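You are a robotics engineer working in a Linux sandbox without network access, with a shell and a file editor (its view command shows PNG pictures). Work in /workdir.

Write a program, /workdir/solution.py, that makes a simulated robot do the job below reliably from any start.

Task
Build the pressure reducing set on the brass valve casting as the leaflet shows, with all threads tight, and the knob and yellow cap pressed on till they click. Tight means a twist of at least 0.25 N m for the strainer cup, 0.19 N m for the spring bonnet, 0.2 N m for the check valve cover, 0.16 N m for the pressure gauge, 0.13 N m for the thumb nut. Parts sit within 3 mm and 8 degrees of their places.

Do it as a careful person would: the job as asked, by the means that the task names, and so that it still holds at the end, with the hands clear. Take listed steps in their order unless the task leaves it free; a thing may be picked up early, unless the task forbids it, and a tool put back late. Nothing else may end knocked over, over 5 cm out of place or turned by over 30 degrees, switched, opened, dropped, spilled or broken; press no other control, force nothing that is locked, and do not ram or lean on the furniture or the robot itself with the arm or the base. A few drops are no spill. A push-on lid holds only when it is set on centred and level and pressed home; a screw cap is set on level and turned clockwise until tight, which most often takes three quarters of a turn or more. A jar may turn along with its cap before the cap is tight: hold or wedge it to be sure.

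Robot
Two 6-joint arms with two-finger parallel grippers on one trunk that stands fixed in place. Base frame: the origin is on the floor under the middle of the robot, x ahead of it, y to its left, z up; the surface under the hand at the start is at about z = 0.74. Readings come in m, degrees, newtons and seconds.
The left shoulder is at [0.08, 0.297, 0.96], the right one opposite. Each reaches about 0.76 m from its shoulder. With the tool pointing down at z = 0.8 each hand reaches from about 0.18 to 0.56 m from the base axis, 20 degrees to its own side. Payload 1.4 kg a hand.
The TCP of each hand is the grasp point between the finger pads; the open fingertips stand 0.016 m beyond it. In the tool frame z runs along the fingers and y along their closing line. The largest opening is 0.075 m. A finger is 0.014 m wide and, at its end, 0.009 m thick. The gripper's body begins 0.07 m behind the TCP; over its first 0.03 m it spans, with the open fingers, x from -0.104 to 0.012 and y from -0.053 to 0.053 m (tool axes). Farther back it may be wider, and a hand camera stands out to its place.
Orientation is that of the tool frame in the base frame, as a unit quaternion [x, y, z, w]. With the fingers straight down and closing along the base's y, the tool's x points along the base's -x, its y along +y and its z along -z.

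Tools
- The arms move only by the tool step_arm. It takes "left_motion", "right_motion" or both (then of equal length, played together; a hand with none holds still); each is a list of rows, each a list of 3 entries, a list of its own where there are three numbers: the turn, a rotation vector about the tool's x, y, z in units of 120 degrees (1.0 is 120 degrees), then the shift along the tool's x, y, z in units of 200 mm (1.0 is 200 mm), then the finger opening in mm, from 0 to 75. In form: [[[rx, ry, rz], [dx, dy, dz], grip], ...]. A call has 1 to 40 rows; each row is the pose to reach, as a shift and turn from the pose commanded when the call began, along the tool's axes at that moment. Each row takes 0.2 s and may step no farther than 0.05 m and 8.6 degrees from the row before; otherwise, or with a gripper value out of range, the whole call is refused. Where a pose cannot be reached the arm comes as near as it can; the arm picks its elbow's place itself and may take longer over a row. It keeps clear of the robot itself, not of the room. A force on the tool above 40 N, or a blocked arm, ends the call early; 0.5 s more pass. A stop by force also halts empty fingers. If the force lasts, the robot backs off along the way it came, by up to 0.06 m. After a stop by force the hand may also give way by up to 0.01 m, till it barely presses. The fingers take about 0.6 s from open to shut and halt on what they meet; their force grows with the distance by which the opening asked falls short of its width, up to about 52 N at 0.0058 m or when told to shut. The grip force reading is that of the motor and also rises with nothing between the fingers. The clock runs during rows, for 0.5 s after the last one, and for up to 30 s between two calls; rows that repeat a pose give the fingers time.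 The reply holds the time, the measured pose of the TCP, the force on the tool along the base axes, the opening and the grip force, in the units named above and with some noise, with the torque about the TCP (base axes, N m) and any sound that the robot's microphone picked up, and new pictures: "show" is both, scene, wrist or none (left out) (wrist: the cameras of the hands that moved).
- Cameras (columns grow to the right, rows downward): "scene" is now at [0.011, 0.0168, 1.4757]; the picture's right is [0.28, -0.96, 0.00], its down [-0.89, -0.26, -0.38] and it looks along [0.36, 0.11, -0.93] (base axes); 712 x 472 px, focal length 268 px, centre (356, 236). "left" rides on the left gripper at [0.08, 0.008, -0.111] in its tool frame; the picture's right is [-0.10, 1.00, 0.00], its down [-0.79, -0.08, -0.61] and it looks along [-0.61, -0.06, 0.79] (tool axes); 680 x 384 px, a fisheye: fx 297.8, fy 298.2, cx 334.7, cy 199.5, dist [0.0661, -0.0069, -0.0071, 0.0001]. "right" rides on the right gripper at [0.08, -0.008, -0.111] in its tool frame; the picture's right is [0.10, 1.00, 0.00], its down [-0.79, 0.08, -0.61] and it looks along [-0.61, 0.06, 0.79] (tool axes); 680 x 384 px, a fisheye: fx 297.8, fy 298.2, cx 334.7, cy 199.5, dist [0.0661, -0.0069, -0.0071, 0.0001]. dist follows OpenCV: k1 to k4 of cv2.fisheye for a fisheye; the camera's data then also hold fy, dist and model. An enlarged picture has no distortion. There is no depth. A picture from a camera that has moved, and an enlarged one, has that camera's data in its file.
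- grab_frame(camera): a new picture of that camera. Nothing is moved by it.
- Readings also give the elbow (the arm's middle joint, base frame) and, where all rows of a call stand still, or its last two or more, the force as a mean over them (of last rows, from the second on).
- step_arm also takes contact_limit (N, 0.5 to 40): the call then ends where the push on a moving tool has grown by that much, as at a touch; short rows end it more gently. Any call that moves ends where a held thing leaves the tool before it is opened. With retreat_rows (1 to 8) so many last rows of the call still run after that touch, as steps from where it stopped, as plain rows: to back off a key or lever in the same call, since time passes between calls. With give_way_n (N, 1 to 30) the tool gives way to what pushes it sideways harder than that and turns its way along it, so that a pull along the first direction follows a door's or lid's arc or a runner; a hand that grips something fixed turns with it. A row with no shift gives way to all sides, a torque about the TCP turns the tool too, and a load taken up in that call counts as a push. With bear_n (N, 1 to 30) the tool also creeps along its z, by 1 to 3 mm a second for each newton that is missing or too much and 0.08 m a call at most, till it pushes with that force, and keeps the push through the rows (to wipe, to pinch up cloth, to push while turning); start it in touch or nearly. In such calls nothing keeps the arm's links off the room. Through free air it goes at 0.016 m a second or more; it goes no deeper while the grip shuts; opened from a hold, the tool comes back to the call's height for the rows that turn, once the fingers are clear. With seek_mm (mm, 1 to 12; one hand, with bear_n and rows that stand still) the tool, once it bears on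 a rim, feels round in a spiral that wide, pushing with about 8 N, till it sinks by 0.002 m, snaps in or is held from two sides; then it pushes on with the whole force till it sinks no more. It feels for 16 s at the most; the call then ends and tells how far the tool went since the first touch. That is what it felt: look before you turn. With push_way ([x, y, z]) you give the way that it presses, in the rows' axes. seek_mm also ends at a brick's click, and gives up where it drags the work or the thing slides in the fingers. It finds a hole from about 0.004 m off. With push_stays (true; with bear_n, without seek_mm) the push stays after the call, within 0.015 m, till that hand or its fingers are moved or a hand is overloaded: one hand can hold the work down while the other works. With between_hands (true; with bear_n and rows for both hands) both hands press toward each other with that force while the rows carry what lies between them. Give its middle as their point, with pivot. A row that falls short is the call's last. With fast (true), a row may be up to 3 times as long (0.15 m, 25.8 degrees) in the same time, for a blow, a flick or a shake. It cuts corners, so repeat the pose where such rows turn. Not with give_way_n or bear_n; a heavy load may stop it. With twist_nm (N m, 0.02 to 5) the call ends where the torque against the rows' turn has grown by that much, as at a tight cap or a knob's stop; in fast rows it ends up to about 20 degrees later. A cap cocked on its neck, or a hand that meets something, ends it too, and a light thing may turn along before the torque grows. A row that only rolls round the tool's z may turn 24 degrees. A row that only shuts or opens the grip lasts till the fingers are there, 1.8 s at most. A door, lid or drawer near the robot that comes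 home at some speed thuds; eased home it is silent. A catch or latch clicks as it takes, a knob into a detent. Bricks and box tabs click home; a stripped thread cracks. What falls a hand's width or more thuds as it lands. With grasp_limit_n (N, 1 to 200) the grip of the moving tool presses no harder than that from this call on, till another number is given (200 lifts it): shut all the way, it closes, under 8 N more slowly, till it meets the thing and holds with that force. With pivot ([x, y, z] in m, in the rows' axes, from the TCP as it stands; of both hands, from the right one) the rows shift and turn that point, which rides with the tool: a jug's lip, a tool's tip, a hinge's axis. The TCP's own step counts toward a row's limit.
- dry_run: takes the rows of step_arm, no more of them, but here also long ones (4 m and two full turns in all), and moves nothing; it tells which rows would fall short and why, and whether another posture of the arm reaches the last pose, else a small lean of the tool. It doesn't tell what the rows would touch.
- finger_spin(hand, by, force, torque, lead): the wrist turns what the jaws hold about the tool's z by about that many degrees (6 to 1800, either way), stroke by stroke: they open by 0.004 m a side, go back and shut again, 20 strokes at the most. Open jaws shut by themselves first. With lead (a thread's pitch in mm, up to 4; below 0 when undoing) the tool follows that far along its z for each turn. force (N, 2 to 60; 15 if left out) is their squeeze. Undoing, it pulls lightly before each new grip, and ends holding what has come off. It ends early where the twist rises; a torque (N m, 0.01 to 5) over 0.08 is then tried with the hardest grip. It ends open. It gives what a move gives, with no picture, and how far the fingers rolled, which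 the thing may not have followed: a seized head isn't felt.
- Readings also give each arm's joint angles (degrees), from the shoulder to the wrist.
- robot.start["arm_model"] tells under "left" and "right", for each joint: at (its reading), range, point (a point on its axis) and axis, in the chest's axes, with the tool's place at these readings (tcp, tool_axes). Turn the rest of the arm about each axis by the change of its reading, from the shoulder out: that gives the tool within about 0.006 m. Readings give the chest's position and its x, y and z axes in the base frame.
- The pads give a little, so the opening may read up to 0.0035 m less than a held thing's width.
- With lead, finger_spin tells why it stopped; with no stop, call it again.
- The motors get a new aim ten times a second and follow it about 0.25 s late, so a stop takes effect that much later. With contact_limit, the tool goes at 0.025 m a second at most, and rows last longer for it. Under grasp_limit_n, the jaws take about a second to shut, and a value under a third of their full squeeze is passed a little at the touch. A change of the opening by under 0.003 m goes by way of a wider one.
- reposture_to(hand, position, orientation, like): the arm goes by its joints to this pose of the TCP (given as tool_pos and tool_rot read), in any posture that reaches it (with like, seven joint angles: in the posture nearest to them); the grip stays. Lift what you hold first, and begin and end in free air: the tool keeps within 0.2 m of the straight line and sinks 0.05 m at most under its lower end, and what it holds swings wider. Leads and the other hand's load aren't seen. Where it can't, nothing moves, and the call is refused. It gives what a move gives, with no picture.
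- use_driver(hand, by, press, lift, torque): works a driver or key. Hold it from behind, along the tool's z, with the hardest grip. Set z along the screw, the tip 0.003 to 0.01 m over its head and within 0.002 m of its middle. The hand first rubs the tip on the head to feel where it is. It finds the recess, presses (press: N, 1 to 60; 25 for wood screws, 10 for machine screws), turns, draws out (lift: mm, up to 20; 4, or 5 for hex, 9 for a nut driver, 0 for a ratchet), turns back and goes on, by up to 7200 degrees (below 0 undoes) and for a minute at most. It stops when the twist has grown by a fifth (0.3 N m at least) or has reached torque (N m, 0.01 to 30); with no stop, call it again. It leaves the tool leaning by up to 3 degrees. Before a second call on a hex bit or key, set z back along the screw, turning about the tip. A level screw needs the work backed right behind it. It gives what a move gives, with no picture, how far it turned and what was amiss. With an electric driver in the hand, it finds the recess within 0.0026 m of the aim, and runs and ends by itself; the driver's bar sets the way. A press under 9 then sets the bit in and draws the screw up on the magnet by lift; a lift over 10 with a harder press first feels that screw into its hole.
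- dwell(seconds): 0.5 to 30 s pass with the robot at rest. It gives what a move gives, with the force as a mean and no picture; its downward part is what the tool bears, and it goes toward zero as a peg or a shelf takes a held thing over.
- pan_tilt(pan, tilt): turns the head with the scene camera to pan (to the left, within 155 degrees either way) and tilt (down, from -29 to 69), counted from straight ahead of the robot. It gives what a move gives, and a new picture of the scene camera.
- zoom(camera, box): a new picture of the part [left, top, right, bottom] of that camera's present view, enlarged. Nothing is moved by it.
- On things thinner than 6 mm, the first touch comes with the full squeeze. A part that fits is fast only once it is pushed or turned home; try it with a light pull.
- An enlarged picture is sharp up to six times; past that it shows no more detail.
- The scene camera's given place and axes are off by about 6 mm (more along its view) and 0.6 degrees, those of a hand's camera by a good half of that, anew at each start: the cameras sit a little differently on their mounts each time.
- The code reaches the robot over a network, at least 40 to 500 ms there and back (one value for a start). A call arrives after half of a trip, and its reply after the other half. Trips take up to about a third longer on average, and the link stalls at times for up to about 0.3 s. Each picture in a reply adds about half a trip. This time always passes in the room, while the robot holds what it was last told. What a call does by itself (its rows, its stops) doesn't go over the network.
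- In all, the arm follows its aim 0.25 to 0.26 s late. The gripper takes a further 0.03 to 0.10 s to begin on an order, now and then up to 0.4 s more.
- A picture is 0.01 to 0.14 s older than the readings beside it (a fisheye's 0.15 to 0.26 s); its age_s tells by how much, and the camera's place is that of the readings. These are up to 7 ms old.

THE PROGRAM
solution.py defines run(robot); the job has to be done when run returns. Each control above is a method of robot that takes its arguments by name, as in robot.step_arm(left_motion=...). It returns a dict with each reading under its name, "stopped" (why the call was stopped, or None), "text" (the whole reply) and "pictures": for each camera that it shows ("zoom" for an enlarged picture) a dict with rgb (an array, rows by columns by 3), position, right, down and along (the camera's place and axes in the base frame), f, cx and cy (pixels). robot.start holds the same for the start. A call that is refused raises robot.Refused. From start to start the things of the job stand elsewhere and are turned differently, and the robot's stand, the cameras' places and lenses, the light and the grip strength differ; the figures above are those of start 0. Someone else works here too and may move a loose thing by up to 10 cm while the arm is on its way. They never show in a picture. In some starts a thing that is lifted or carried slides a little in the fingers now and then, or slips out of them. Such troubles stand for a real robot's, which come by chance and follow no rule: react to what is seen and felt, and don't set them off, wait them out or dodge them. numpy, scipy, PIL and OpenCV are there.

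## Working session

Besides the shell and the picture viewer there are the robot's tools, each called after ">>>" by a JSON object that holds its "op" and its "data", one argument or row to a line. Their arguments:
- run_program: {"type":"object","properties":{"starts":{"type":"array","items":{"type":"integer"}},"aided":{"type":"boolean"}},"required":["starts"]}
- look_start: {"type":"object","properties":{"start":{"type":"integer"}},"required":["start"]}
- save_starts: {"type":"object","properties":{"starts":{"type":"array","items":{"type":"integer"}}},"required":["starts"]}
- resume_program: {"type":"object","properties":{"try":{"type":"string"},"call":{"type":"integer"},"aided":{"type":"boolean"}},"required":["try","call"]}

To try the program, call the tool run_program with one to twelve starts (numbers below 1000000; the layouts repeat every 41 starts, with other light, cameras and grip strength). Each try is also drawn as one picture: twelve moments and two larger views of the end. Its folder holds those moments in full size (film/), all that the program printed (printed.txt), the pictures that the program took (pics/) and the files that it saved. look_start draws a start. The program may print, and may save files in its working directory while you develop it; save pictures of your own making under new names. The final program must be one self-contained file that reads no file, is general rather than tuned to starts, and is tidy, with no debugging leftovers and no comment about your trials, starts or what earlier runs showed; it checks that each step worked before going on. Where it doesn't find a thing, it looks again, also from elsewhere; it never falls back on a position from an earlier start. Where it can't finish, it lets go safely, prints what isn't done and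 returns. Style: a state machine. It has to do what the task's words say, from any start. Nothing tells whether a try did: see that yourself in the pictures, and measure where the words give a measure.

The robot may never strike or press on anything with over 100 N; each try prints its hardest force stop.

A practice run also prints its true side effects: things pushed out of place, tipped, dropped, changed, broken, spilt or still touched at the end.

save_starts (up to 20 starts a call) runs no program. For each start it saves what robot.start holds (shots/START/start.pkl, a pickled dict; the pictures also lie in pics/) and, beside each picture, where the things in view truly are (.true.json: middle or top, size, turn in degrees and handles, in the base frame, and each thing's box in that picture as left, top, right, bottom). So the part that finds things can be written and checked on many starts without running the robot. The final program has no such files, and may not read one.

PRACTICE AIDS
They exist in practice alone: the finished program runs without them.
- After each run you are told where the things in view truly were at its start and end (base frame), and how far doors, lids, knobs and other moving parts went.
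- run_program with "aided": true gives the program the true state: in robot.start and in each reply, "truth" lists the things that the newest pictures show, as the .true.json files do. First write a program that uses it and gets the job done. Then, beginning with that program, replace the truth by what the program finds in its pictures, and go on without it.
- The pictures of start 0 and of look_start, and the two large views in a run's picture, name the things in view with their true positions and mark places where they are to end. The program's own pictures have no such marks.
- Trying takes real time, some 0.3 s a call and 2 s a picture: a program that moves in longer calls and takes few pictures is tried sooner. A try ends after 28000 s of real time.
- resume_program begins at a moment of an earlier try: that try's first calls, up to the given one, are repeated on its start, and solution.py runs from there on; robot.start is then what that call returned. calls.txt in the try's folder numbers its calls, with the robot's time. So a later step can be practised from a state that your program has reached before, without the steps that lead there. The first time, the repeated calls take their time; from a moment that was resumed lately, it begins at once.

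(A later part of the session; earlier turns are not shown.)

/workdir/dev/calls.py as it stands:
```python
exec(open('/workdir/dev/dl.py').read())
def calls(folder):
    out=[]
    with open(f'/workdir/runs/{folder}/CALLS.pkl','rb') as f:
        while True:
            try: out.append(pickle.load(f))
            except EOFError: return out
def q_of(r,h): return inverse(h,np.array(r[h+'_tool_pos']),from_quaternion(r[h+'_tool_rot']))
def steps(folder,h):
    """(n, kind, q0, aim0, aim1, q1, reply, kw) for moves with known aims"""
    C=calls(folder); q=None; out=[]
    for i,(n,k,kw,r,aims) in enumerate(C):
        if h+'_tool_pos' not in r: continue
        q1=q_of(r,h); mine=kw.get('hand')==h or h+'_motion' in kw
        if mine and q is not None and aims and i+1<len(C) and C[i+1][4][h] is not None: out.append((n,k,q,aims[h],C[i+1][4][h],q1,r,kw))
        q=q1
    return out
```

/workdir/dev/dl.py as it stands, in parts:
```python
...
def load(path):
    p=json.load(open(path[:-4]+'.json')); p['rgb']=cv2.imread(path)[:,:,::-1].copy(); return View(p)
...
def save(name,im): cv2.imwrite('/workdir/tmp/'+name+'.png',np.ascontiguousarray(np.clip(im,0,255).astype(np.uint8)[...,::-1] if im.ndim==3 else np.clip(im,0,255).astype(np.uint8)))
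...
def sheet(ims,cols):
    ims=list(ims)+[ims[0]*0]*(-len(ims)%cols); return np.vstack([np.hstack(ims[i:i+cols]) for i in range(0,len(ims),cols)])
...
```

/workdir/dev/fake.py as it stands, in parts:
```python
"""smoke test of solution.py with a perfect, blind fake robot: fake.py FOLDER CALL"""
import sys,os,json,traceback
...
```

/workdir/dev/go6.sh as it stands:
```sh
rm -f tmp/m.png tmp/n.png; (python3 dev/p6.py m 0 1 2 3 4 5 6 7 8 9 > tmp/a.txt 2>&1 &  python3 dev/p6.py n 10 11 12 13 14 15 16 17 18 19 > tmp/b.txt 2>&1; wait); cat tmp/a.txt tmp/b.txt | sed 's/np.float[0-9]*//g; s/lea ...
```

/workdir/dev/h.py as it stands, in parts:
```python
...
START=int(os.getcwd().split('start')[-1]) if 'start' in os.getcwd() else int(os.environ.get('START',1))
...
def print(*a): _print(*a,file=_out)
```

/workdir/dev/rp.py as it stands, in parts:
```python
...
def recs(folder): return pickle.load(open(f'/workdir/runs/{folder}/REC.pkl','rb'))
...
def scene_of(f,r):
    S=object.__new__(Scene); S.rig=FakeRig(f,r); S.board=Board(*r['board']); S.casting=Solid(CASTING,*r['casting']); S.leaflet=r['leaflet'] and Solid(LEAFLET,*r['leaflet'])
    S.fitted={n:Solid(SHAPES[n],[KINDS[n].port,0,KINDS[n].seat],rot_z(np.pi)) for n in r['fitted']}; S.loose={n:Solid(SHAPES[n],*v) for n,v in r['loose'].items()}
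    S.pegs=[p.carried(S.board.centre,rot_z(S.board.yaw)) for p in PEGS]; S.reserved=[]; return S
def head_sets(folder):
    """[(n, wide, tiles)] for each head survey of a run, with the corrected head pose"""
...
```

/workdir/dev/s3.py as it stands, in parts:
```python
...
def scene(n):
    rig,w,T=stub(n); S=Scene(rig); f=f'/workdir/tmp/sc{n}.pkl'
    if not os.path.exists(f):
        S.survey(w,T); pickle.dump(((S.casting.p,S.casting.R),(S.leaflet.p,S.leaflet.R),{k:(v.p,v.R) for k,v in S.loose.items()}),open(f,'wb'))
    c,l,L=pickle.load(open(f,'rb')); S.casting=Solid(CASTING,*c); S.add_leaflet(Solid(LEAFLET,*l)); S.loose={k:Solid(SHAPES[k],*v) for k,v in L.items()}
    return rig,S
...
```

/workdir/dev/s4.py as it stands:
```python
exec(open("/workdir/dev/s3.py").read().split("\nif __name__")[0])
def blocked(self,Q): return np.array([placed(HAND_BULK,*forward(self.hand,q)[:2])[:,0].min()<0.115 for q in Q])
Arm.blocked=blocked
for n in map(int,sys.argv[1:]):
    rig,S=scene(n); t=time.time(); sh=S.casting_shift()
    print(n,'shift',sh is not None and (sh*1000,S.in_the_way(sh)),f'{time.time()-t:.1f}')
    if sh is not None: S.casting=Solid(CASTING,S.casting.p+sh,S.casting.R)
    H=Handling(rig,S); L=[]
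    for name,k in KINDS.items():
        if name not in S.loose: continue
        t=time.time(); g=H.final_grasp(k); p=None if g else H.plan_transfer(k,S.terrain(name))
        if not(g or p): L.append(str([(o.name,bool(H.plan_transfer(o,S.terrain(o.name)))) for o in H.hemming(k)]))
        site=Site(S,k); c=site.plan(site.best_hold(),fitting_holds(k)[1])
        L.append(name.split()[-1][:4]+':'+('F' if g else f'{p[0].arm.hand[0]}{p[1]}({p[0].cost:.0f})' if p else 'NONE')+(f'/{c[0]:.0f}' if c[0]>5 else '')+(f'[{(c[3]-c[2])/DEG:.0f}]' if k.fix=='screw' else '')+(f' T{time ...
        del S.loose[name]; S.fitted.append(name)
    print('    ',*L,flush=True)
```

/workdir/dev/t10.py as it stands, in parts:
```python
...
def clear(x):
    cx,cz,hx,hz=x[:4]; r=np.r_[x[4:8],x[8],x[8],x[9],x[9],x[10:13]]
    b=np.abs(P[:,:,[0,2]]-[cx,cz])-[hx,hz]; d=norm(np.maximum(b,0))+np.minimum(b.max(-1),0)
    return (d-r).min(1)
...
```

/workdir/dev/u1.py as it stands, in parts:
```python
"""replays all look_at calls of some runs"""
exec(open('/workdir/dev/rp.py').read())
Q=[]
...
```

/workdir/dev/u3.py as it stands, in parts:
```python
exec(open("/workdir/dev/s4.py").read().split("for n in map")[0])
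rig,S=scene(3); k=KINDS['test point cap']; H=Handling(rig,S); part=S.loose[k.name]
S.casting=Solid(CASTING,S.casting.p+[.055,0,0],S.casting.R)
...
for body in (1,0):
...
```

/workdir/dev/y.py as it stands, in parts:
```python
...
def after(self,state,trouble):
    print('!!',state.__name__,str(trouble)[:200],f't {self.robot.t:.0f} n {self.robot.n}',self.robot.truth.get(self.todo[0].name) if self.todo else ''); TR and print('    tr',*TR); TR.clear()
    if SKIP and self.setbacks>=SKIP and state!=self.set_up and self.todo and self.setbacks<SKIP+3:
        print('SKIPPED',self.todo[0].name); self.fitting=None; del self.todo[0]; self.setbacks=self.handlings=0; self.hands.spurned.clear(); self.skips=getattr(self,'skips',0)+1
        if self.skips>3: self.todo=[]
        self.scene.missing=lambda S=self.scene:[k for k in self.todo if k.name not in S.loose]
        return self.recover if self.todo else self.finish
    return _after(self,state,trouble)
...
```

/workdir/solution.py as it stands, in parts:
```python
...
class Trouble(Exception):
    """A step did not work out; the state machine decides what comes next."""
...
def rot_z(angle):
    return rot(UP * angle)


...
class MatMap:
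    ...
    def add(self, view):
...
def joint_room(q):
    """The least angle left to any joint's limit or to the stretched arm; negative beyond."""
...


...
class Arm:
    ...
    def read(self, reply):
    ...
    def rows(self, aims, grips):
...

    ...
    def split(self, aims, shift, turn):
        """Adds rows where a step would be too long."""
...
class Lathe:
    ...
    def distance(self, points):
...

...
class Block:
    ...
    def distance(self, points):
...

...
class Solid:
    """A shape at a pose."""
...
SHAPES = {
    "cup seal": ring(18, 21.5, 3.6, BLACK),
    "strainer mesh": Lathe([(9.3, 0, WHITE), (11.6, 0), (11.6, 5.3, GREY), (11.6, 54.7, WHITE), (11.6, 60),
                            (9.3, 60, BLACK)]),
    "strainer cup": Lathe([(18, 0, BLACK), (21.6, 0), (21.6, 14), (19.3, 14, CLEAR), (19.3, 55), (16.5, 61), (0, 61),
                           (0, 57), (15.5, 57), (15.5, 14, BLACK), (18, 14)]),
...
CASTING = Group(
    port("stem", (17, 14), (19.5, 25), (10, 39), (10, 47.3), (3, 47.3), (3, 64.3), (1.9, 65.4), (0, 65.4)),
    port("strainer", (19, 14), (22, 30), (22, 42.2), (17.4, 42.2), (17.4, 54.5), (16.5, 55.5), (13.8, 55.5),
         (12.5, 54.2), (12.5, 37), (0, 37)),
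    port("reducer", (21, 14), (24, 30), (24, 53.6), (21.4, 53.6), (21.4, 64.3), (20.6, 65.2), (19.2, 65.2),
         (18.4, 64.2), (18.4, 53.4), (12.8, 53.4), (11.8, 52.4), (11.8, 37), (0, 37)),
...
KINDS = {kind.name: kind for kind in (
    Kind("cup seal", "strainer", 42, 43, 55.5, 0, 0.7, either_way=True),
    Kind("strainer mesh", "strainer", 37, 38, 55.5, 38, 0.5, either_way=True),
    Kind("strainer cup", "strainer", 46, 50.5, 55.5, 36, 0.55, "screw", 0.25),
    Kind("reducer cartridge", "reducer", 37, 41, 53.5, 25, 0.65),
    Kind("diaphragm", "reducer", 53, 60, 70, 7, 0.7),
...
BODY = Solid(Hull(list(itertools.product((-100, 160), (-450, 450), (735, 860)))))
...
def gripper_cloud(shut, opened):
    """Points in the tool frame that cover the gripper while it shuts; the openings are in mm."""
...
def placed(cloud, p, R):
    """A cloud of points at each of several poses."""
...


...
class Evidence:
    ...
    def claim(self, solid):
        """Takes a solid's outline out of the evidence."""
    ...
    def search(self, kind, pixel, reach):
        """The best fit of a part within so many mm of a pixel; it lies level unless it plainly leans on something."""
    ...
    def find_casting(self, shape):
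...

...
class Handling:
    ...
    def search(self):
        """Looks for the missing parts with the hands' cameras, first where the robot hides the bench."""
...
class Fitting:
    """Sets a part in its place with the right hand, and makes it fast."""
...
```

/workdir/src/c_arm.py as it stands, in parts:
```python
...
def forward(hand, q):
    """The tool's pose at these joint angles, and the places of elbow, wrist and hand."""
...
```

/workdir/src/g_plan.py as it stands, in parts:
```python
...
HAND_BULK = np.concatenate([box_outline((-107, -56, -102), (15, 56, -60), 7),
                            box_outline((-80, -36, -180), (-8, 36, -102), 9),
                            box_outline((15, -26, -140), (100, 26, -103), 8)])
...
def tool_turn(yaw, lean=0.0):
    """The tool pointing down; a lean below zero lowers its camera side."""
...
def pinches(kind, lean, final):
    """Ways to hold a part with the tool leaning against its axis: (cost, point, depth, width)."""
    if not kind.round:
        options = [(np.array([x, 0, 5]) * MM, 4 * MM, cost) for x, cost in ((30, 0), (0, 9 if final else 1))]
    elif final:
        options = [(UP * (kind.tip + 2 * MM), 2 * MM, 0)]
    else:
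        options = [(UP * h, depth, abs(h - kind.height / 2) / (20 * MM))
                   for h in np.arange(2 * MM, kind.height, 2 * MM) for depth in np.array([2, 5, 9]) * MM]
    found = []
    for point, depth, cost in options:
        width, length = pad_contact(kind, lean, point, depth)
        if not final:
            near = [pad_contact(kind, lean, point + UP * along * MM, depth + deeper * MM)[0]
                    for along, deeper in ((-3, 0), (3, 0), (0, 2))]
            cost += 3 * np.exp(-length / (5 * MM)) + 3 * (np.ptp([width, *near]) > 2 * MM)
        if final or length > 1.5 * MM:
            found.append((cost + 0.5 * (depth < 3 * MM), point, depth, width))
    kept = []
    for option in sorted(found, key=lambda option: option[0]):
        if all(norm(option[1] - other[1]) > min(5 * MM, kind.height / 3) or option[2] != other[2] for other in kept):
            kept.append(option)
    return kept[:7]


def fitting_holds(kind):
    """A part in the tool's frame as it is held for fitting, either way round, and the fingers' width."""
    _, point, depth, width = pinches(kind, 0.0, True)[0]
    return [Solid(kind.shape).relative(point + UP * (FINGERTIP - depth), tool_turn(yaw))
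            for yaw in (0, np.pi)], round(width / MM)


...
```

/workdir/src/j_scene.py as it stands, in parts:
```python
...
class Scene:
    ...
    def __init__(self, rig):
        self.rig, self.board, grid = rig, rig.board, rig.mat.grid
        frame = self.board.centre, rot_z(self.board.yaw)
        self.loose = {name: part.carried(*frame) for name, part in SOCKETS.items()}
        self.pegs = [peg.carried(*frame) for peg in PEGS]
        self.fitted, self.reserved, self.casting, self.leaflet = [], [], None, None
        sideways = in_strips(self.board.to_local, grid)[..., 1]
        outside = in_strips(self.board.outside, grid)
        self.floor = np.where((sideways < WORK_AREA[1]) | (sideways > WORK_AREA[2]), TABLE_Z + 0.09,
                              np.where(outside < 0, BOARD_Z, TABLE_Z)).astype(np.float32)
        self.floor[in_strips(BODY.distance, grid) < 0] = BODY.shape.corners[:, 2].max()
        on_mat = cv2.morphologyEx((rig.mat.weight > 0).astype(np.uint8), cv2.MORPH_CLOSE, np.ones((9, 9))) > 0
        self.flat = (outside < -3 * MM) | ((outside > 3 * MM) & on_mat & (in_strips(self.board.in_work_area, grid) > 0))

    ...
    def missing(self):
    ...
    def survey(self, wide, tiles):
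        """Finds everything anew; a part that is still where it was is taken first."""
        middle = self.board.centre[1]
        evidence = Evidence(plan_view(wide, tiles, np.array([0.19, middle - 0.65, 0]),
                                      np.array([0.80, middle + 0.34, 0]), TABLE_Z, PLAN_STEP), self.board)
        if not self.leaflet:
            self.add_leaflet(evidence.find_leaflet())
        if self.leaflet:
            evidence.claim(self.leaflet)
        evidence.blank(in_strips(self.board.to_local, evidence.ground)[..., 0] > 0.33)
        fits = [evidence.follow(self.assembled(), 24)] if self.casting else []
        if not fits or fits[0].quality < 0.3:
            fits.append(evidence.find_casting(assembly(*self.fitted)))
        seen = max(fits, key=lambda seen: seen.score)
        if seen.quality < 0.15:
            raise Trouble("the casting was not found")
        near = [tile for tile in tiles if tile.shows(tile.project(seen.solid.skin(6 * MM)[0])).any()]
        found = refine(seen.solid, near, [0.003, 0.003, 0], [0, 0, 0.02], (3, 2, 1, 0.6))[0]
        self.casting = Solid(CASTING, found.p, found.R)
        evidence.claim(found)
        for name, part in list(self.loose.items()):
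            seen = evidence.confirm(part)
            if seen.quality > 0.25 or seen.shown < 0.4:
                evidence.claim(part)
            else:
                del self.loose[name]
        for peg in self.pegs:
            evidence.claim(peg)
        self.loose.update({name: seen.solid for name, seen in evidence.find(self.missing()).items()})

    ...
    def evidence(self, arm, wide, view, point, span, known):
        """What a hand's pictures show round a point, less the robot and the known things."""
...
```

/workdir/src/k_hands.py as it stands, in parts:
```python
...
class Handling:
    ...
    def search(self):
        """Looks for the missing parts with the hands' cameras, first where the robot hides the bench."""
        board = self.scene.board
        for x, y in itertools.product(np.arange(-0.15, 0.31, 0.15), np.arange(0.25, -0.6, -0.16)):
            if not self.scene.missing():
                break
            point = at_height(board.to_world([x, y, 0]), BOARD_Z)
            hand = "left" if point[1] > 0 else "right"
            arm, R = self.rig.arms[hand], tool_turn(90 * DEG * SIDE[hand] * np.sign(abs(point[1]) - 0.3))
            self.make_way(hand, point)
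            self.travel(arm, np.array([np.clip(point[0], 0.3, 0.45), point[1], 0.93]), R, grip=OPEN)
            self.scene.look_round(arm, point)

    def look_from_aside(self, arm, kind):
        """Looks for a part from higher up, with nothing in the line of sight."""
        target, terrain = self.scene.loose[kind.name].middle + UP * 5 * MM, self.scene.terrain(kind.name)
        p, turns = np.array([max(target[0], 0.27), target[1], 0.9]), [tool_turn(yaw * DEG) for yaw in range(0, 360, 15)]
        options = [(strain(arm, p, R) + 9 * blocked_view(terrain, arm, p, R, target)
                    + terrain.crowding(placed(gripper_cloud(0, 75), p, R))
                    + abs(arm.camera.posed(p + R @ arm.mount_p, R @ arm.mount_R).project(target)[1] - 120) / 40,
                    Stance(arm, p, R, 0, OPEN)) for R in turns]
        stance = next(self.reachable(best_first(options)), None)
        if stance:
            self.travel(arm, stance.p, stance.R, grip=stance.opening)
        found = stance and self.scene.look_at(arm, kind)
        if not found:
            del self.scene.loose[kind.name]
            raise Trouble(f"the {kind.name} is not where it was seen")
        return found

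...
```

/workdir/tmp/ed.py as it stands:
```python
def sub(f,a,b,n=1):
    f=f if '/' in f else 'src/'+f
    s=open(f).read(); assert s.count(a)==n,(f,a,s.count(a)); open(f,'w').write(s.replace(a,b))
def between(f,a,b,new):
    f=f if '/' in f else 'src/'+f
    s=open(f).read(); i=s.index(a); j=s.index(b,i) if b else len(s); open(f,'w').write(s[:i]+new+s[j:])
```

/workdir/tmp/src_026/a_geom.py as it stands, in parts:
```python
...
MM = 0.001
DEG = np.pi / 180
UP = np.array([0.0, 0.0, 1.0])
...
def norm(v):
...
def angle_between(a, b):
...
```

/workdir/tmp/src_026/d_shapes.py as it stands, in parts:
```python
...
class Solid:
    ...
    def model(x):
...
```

```bash
cd /workdir; rm -f tmp/m.png; grep -l "REFUSED" runs/01*/solution.py; python3 - <<'E'
exec(open('/workdir/dev/rp.py').read())
f=[f for f in glob.glob('runs/*/L.pkl') if 'REFUSED' in open(f.replace('L.pkl','solution.py')).read()][0]
L=pickle.load(open(f,'rb')); import collections
cloud=gripper_cloud(0,75); rows=[]
for hand,p,R,q,t in L:
    if joint_room(q)<0: continue
    X=placed(cloud,p,R); pen=-BODY.distance(X).min(); low=X[X[:,2]<.86]
    bad=bool(re.search(r'fall short: row[\d, ]*6',t))
    if pen>-.01 or bad: rows.append((round(pen*1000),round(low[:,0].min()*1000) if len(low) else 999,round(X[:,0].min()*1000),round(X[X[:,0].argmin(),1]*1000),int(bad)))
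for r in sorted(rows,key=lambda r:r[1]): print(r,end=' ')
fs=sorted(glob.glob('runs/026_start3/film/*.png')); save('m',sheet([cv2.imread(f)[:,:,::-1] for f in (fs[0],fs[3])],2))
E
```

```text
runs/015_start1/solution.py
(29, -48, -54, -455, 1) (62, 2, 2, 12, 1) (12, 14, 4, 439, 1) (55, 14, 5, 33, 1) (36, 20, 11, -524, 1) (39, 23, 23, -58, 1) (60, 26, 26, 73, 1) (12, 33, 33, 459, 1) (60, 33, 33, -138, 1) (20, 38, 38, -466, 1) (42, 46, 46, 95, 1) (61, 49, 42, 94, 1) (16, 49, 39, 303, 1) (48, 50, 40, -183, 1) (26, 51, 29, -527, 1) (56, 53, 49, -285, 1) (62, 54, 53, -367, 1) (62, 54, 54, -124, 1) (54, 55, 55, -149, 1) (62, 55, 55, -25, 1) (51, 57, 25, 369, 1) (62, 58, 58, 55, 1) (52, 59, 7, -378, 1) (28, 61, 55, 97, 1) (28, 61, 21, 158, 1) (59, 61, 61, -27, 1) (-10, 64, 56, -502, 0) (45, 65, 27, -401, 1) (62, 66, 4, -92, 1) (-1, 67, 49, -431, 0) (37, 68, 51, -57, 1) (60, 70, 70, 235, 1) (15, 70, 9, -242, 1) (58, 72, 71, 388, 1) (26, 73, 66, 449, 1) (40, 75, 55, -39, 1) (32, 77, 77, 374, 1) (12, 77, 21, 356, 1) (51, 78, 67, -184, 1) (32, 79, 79, 473, 1) (29, 83, 47, -408, 1) (62, 83, 83, -180, 1) (62, 85, 85, 285, 1) (56, 85, 56, 166, 1) (56, 86, 71, -305, 1) (60, 87, 6, 110, 1) (-6, 89, 67, 438, 1) (62, 91, 58, 475, 1) (48, 92, 48, -149, 1) (28, 92, 81, 344, 1) (57, 94, 9, -99, 1) (56, 95, 95, 92, 1) (13, 95, 31, -403, 1) (18, 97, 24, -468, 1) (43, 98, 38, 396, 1) (62, 98, 98, -382, 1) (47, 101, 54, -477, 1) (46, 103, 103, -144, 1) (33, 103, 16, -62, 1) (21, 104, 22, 438, 1) (51, 106, 20, 195, 1) (39, 106, 96, -88, 1) (35, 107, 105, 137, 1) (36, 107, 72, -195, 1) (6, 108, 85, -54, 1) (28, 108, 31, -208, 1) (-7, 108, 93, -393, 0) (31, 112, 111, -321, 1) (25, 113, 107, 374, 1) (33, 113, -16, 194, 1) (43, 114, 52, -365, 1) (29, 116, 101, 118, 1) (31, 118, 117, 345, 1) (29, 120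, 109, 285, 1) (31, 124, 70, -48, 1) (31, 127, 96, -42, 1) (32, 128, 69, -83, 1) (22, 129, 112, -262, 1) (27, 129, 101, -4, 1) (29, 130, 38, 43, 1) (-8, 131, 66, 521, 0) (10, 131, 120, -158, 1) (9, 134, 112, -34, 1) (20, 137, 63, 330, 1) (18, 137, 137, -114, 1) (12, 137, 44, -153, 1) (22, 138, 138, 54, 1) (17, 138, 77, -410, 1) (9, 139, 93, 247, 1) (1, 140, 63, -372, 1) (18, 142, 142, 222, 1) (10, 142, 142, 441, 1) (18, 142, 142, 407, 1) (12, 142, 130, -90, 1) (8, 144, 73, -68, 1) (7, 144, 97, -379, 1) (13, 144, 88, -326, 1) (10, 145, 73, 215, 1) (8, 145, 136, 81, 1) (6, 145, 72, -45, 1) (13, 145, 145, 88, 1) (15, 145, 145, -400, 1) (15, 145, 145, -378, 1) (11, 147, 99, 365, 1) (8, 147, 114, -360, 1) (10, 150, 150, -131, 1) (8, 150, 131, -95, 1) (8, 150, 131, -336, 1) (9, 151, 151, 106, 1) (7, 151, 112, 25, 1) (4, 152, 84, 473, 0) (4, 153, 78, 147, 1) (5, 155, 99, 48, 1) (5, 155, 115, -174, 1) (5, 155, 155, -167, 0) (2, 157, 129, 97, 1) (3, 157, 150, 182, 1) (3, 157, 105, 42, 1) (2, 158, 113, -72, 1) (2, 158, 79, 70, 0) (1, 159, 70, 138, 1) (-3, 163, 129, 8, 1) (-2, 163, 142, 204, 1) (-3, 163, 97, -2, 0) (-2, 164, 101, 88, 1) (-5, 165, 165, 8, 0) (-4, 167, 98, -7, 0) (-7, 168, 86, -195, 0) (-9, 170, 98, 49, 0) (-8, 173, 123, -259, 0) (-5, 180, 107, -186, 0) (-29, 191, 102, -264, 1) (-3, 202, 102, 399, 1) (-30, 210, 94, -290, 1) (-35, 231, 139, 105, 1) (-60, 999, 16, 338, 1) (-33, 999, 60, 267, 1) (-28, 999, 15, 131, 1) (-10, 999, 128, 229, 0) (-12, 999, 28, 302, 1) (-35, 999, 89, 347, 1) (-19, 999, 3, 416, 1) (-69, 999, 102, 341, 1) (-27, 999, 57, 291, 1) (-70, 999, -22, 84, 1) (-40, 999, 102, -96, 1) (-36, 999, 101, 165, 1) (-63, 999, 67, -29, 1) (-4, 999, 43, -124, 0) (-38, 999, 29, -236, 1) (-52, 999, 32, -192, 1) (-4, 999, 51, 32, 0) (-42, 999, -18, -122, 1) (-7, 999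, 66, 12, 0) (-19, 999, 78, 6, 1) (-5, 999, 139, -55, 0) (-49, 999, -43, -55, 1) (-81, 999, 148, 118, 1) 
```

View /workdir/tmp/m.png

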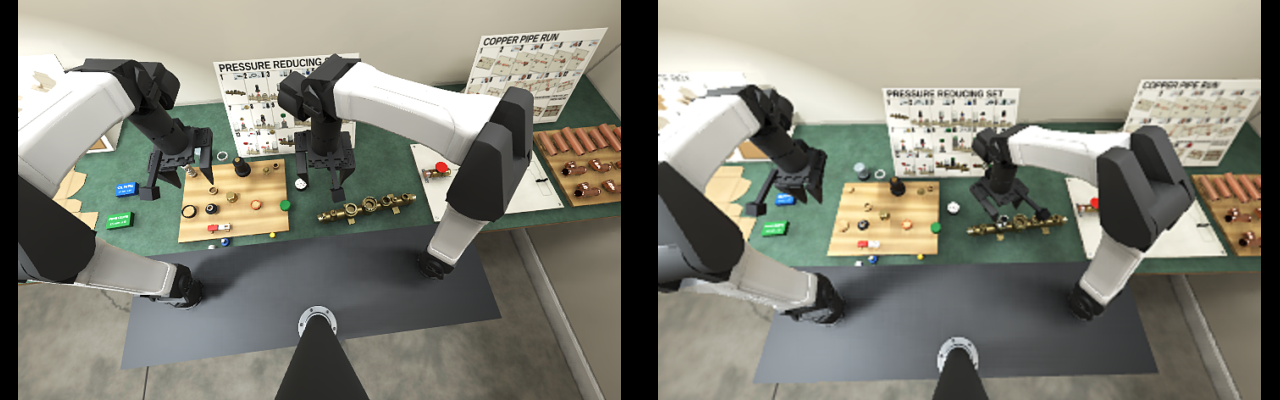

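```bash
cd /workdir; python3 - <<'E'
exec(open('tmp/ed.py').read())
between('g_plan.py','    kept = []\n    for option in sorted(found','def fitting_holds','''    kept, tips = [], []
    for cost, point, depth, width in sorted(found, key=lambda option: option[0]):
        tip = point + depth * tool_turn(0, lean)[:, 2]
        if (all(norm(point - other[1]) > min(5 * MM, kind.height / 5) or depth != other[2] for other in kept)
                and all(norm(tip - other) > 1.5 * MM for other in tips)):
            kept.append((cost, point, depth, width))
            tips.append(tip)
    return kept[:12]


''')
sub('dev/s4.py',"placed(HAND_BULK,*forward(self.hand,q)[:2])[:,0].min()<0.115","BODY.distance(placed(HAND_BULK,*forward(self.hand,q+self.model.x[:6])[:2])).min()<0")
E
python3 dev/u3.py | tail -14;  (python3 dev/s4.py 0 1 2 3 4 5 6 7 8 9 > tmp/a.txt 2>&1 & python3 dev/s4.py 10 11 12 13 14 15 16 17 18 19 > tmp/b.txt 2>&1; wait); cat tmp/a.txt tmp/b.txt | sed -E 's/ [a-z]+:(F|[lr]0\([0-3]\))( |$)/ /g; s/ [a-z]+:(F|[lr]0\([0-3]\))( |$)/ /g'
```

```text
[212.28 115.94 740.  ] [0. 0. 1.] 8.897871346675245 0.9791875432149317 {'stop lever': array([248., 278., 766.]), 'test point cap': array([212., 116., 748.]), 'pressure gauge': array([368.,  15., 761.]), 'thumb nut': array([ 381., -101.,  747.])}
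1 left 10.2 0 [212.28 115.94 767.5 ] 0 16 30 True
1 left 10.2 0 [212.28 115.94 767.5 ] 0 16 32 True
1 right 10.3 0 [212.28 115.94 767.5 ] 0 16 30 True
1 right 10.3 0 [212.28 115.94 767.5 ] 0 16 32 True
1 left 10.8 -6 [211.08 115.94 767.44] 0 16 30 False
1 left 10.8 -6 [211.08 115.94 767.44] 0 16 32 False
0 right 5.8 -12 [213.84 115.94 761.34] 180 16 30 False
0 right 5.8 -12 [213.84 115.94 761.34] 180 16 32 False
0 left 6.3 -24 [206.39 115.94 769.25] 0 16 30 False
0 left 6.3 -24 [206.39 115.94 769.25] 0 16 32 False
0 right 6.4 -24 [206.39 115.94 769.25] 0 16 30 False
0 right 6.4 -24 [206.39 115.94 769.25] 0 16 32 False
[(np.float64(0.2), np.float64(8.0), np.float64(9.000000000000002), np.float64(16.199949506975855)), (np.float64(0.3), np.float64(8.0), np.float64(5.0), np.float64(16.199949506975855)), (np.float64(0.4), np.float64(4.0), np.float64(9.000000000000002), np.float64(16.199949506975855)), (np.float64(0.5), np.float64(2.0), np.float64(5.0), np.float64(16.199949506975855)), (np.float64(0.7), np.float64(14.0), np.float64(9.000000000000002), np.float64(16.199949506975855)), (np.float64(0.7), np.float64(12.0), np.float64(5.0), np.float64(16.199949506975855)), (np.float64(1.6), np.float64(16.0), np.float64(5.0), np.float64(16.199949506975855))]
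0 shift False 1.7
     T3 T4 cup:l0(0)[240] T3 ring:r0(4) bonn:r1(2)[240] T26 knob:l0(4) T5 cove:l0(1)[70] gaug:l0(1)[170] T4 leve:l0(4) nut:l0(1)[175]
1 shift False 0.2
     cup:l0(2)[240] T4 spri:l0(0) bonn:l0(1)[240] T4 cove:F[105] gaug:F[95] nut:r0(4)[130]
2 shift False 0.3
     cup:l0(1)[245] T5 spri:F bonn:F[245] cove:F[100] gaug:F[240] nut:F[155]
3 shift (array([55.,  0.,  0.]), []) 0.6
     cup:l0(1)[245] spri:F T5 bonn:l0(0)[240] valv:l1(4) T11 cove:l0(1)[80] cap:l0(10) T25 gaug:F[185] leve:l0(4) nut:F[165]
4 shift False 0.1
     cup:l0(1)[240] cart:l0(4) T5 plat:l0(2) bonn:r1(2)[240] cove:F[85] gaug:F[180] nut:l0(3)[160]
5 shift (array([-72.44, -19.41,   0.  ]), []) 0.5
     T3 cup:l0(2)[240] cart:l0(6) ring:r0(6) spri:l0(5) T4 plat:l0(9) bonn:l0(1)[240] valv:l1(3) cove:l0(2)/5[65] gaug:F[230] leve:l0(4) nut:l0(5)[175]
6 shift False 0.2
     cup:l0(1)[240] spri:l0(0) plat:l0(4) bonn:l0(0)[240] cove:r0(4)[85] gaug:F[235] leve:l0(4) nut:F[155]
7 shift False 0.2
     cup:l0(4)[240] T6 ring:r0(7) bonn:l0(1)[240] valv:r0(4) T4 cove:F[100] cap:l0(8) gaug:F[75] leve:l0(4) nut:l0(2)[140]
8 shift False 0.6
     cup:l0(1)[240] cart:l0(6) T3 plat:l0(4) bonn:l0(1)[240] knob:l1(7) cove:r0(5)[75] gaug:F[175] leve:l0(4) nut:F[170]
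9 shift False 0.6
     cup:l0(1)[240] ring:l0(4) bonn:l0(0)[240] cove:l1(4)[100] T10 gaug:l0(3)[200] T5 nut:F[140]
10 shift False 0.4
     T5 cup:l1(3)[245] T16 spri:F bonn:l0(0)[245] cove:r0(4)[95] T5 gaug:F[190] leve:l0(4) nut:l0(1)[160]
11 shift False 0.6
     T3 cup:l0(1)[240] T5 spri:F bonn:l0(0)[245] cove:l0(3)[85] T5 gaug:l0(1)[190] T4 
12 shift False 0.5
     T3 cup:r1(1)[245] spri:l0(1) T4 T4 bonn:l0(0)[250] cove:l0(2)[95] gaug:F[200] leve:l0(4) nut:F[160]
13 shift (array([-62.79, -16.82,   0.  ]), []) 1.3
     cup:l1(4)[240] T8 cart:l1(1) T5 ring:l0(6) T8 bonn:l0(1)[240] T4 cove:l0(1)[105] gaug:F[210] leve:l0(4) nut:F[130]
14 shift False 0.2
     T8 cup:l0(4)[245] T11 spri:F bonn:l0(1)[245] cove:r1(2)[90] cap:l0(6) gaug:F[190] leve:l0(4) nut:r0(5)[150] T9
15 shift (array([-75.,   0.,   0.]), []) 1.0
     cup:l0(0)[240] cart:l1(1) ring:l0(6) T3 bonn:r0(6)[240] T13 cove:l0(1)[105] gaug:F[205] leve:l0(4)/7 nut:l0(2)[130]
16 shift False 0.2
     cup:l0(0)[245] spri:F bonn:l0(0)[245] cove:F[105] gaug:l1(6)[210] leve:l0(4) nut:l0(1)[140]
17 shift False 0.4
     cup:l0(4)[245] T4 spri:F bonn:l0(0)[245] cove:l0(1)[105] cap:l0(4) T6 gaug:F[210] leve:l0(4) nut:F[140]
18 shift False 0.4
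     cup:l0(1)[240] ring:l0(5) bonn:r0(2)[235] cove:F[70] gaug:l0(3)[240] nut:F[165]
19 shift (array([-65.,   0.,   0.]), []) 1.8
     T3 T5 cup:l0(1)[245] T3 cart:l0(5) T5 spri:l0(4) T6 plat:r0(5) bonn:l0(6)[240] cove:F[105] cap:l0(5) gaug:F[240] leve:l0(4)/6 nut:F[70]
```

```bash
cd /workdir; cat > dev/u4.py <<'E'
"""replays the later head surveys of some runs"""
exec(open('/workdir/dev/rp.py').read())
class R0: pass
for f in sys.argv[1:]:
    R=[r for r in recs(f)]; sets=list(head_sets(f)); 
    for n,wide,T in sets[1:][:40:max(1,len(sets)//4)]:
        r=[r for r in R if r['n']<=n][-1]; S=scene_of(f,r); S.fitted=list(S.fitted); was=S.casting; before=set(S.loose); t=time.time()
        tr=next((x for x in R if x['n']>=n),R[-1])['alltruth']
        try: S.survey(wide,T)
        except Trouble as e: print(f,n,'TROUBLE',e); continue
        print(f,n,len(S.fitted),'moved',(S.casting.p-was.p)[:2]*1000,'missing',[k.name for k in S.missing()],{k:((v.middle*1000).round().tolist(),round(angle_between(v.axis,UP)/DEG),tr[k]['centre'],tr[k]['tilt']) for k,v in S.loose.items() if k not in before},f'{time.time()-t:.0f}s',flush=True)
E
(python3 dev/u4.py 026_start{0,1,2,3,8} > tmp/a.txt 2>&1 & python3 dev/u4.py 026_start{11,13,15,16,19} > tmp/b.txt 2>&1; wait); cat tmp/a.txt tmp/b.txt
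```

```text
026_start0 561 7 moved [-0.92 -0.63] missing [] {} 27s
026_start0 1217 14 moved [-0.7  -0.12] missing [] {} 26s
026_start0 1268 14 moved [-0.69 -0.12] missing [] {} 19s
026_start0 1319 14 moved [-0.7  -0.12] missing [] {} 16s
026_start1 204 2 moved [-0.91  0.01] missing [] {'strainer cup': ([549.0, 102.0, 784.0], 0, [0.541, 0.098, 0.785], 0)} 18s
026_start1 565 6 moved [-0.52  0.38] missing ['coil spring'] {} 25s
026_start1 707 6 moved [-0.04  0.08] missing ['coil spring'] {} 25s
026_start1 849 6 moved [0.03 0.04] missing ['coil spring'] {} 14s
026_start1 991 6 moved [0.03 0.04] missing ['coil spring'] {} 21s
026_start1 1022 6 moved [0.02 0.04] missing ['coil spring'] {} 20s
026_start2 258 2 moved [-0.58 -0.17] missing [] {'strainer cup': ([368.0, -274.0, 770.0], 0, [0.342, -0.262, 0.82], 0)} 9s
026_start2 309 2 moved [-0.02 -0.04] missing [] {} 10s
026_start2 591 6 moved [ 0.01 -0.15] missing [] {'spring plate': ([192.0, 185.0, 750.0], 0, [0.194, 0.18, 0.749], 0)} 18s
Traceback (most recent call last):
  File "/workdir/dev/u4.py", line 11, in <module>
    print(f,n,len(S.fitted),'moved',(S.casting.p-was.p)[:2]*1000,'missing',[k.name for k in S.missing()],{k:((v.middle*1000).round().tolist(),round(angle_between(v.axis,UP)/DEG),tr[k]['centre'],tr[k]['tilt']) for k,v in S.loose.items() if k not in before},f'{time.time()-t:.0f}s',flush=True)
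                                                                                                                                                                                  ~~^^^
KeyError: 'thumb nut'
026_start11 807 12 moved [-0.77  0.65] missing [] {'check valve cover': ([194.0, 264.0, 754.0], 0, [0.192, 0.27, 0.753], 0)} 29s
026_start11 875 12 moved [-0.78  0.66] missing [] {'check valve cover': ([194.0, 264.0, 754.0], 0, [0.192, 0.27, 0.753], 0)} 14s
026_start11 943 12 moved [-0.77  0.66] missing [] {'check valve cover': ([194.0, 264.0, 754.0], 0, [0.192, 0.27, 0.753], 0)} 14s
026_start11 1011 12 moved [-0.78  0.66] missing [] {'check valve cover': ([194.0, 264.0, 754.0], 0, [0.192, 0.27, 0.753], 0)} 26s
026_start13 89 0 moved [-58.32 -13.09] missing [] {} 15s
026_start13 736 3 moved [0.02 0.05] missing [] {} 21s
026_start13 770 3 moved [-0.01  0.08] missing [] {} 18s
026_start13 905 4 moved [-0.67  0.34] missing [] {} 19s
026_start15 90 0 moved [-69.31 -17.19] missing [] {} 20s
026_start15 1204 14 moved [-0.62 -0.3 ] missing [] {'pressure gauge': ([546.0, -185.0, 761.0], 0, [0.511, -0.169, 0.827], 0)} 25s
026_start15 1255 14 moved [-0.61 -0.31] missing [] {'pressure gauge': ([546.0, -185.0, 761.0], 0, [0.511, -0.169, 0.827], 0)} 16s
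026_start15 1306 14 moved [-0.71 -0.24] missing [] {'pressure gauge': ([546.0, -185.0, 761.0], 0, [0.511, -0.169, 0.827], 0)} 23s
026_start15 1357 14 moved [-0.72 -0.23] missing [] {'pressure gauge': ([546.0, -185.0, 761.0], 0, [0.511, -0.169, 0.827], 0)} 15s
026_start16 545 7 moved [-0.31 -0.14] missing [] {} 11s
026_start16 1052 14 moved [-0.47  0.53] missing [] {} 15s
026_start16 1103 14 moved [-0.49  0.52] missing [] {} 16s
026_start16 1154 14 moved [-0.47  0.53] missing [] {} 15s
026_start19 89 0 moved [-59.72  -1.73] missing [] {} 13s
026_start19 1051 14 moved [-0.57  0.01] missing [] {} 20s
026_start19 1102 14 moved [-0.56  0.  ] missing [] {} 23s
026_start19 1153 14 moved [-0.56  0.  ] missing [] {} 16s
```

```bash
cd /workdir; python3 - <<'E'
exec(open('tmp/ed.py').read())
sub('dev/u4.py','before=set(S.loose)','before=dict(S.loose)')
sub('dev/u4.py',"tr[k]['centre'],tr[k]['tilt']) for k,v in S.loose.items() if k not in before","tr.get(k,{}).get('centre'),tr.get(k,{}).get('tilt')) for k,v in S.loose.items() if before.get(k) is not v")
E
(python3 dev/u4.py 026_start{0,3} > tmp/a.txt 2>&1 & python3 dev/u4.py 026_start{19,8} > tmp/b.txt 2>&1; wait); cat tmp/a.txt tmp/b.txt
```

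```text
026_start0 561 7 moved [-0.92 -0.63] missing [] {} 28s
026_start0 1217 14 moved [-0.7  -0.12] missing [] {'pressure gauge': ([555.0, 286.0, 760.0], 90, [0.562, 0.445, 0.761], 0)} 36s
026_start0 1268 14 moved [-0.69 -0.12] missing [] {'pressure gauge': ([555.0, 286.0, 760.0], 90, [0.562, 0.445, 0.761], 0)} 22s
026_start0 1319 14 moved [-0.7  -0.12] missing [] {'pressure gauge': ([555.0, 287.0, 760.0], 90, [0.562, 0.445, 0.761], 0)} 22s
026_start3 91 0 moved [41.77 -1.58] missing [] {} 15s
026_start3 992 11 moved [ 0.41 -0.84] missing [] {'check valve': ([175.0, -230.0, 754.0], 76, [0.181, 0.297, 0.75], 90)} 17s
026_start3 1077 11 moved [ 0.42 -0.85] missing [] {'check valve': ([175.0, -227.0, 754.0], 76, [0.181, 0.297, 0.75], 90)} 26s
026_start3 1162 11 moved [ 0.41 -0.85] missing [] {'check valve': ([175.0, -228.0, 754.0], 75, [0.181, 0.297, 0.75], 90)} 21s
026_start19 89 0 moved [-59.72  -1.73] missing [] {} 21s
026_start19 1051 14 moved [-0.57  0.01] missing [] {'pressure gauge': ([350.0, -141.0, 760.0], 90, [0.491, -0.14, 0.761], 0)} 25s
026_start19 1102 14 moved [-0.56  0.  ] missing [] {'pressure gauge': ([350.0, -141.0, 760.0], 90, [0.491, -0.14, 0.761], 0)} 27s
026_start19 1153 14 moved [-0.56  0.  ] missing [] {'pressure gauge': ([350.0, -141.0, 760.0], 90, [0.491, -0.14, 0.761], 0)} 19s
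026_start8 978 9 moved [-1.42  0.47] missing [] {'test point cap': ([415.0, -46.0, 748.0], 0, [0.409, -0.049, 0.748], 0)} 17s
026_start8 995 9 moved [ 0.27 -0.05] missing [] {} 17s
026_start8 1012 9 moved [ 0.23 -0.03] missing [] {} 26s
026_start8 1029 9 moved [ 0.25 -0.04] missing [] {} 20s
```

```bash
cd /workdir; bash dev/go6.sh 2>&1 | cut -c1-200
```

```text
Traceback (most recent call last):
  File "/workdir/dev/p6.py", line 27, in <module>
    for s in map(int,sys.argv[2:]): ims+=detect(s)
                                         ~~~~~~^^^
  File "/workdir/dev/p6.py", line 7, in detect
    c=E.find_casting(); E.claim(c.solid); F={}
TypeError: Evidence.find_casting() missing 1 required positional argument: 'shape'
Traceback (most recent call last):
  File "/workdir/dev/p6.py", line 27, in <module>
    for s in map(int,sys.argv[2:]): ims+=detect(s)
                                         ~~~~~~^^^
  File "/workdir/dev/p6.py", line 7, in detect
    c=E.find_casting(); E.claim(c.solid); F={}
TypeError: Evidence.find_casting() missing 1 required positional argument: 'shape'
```

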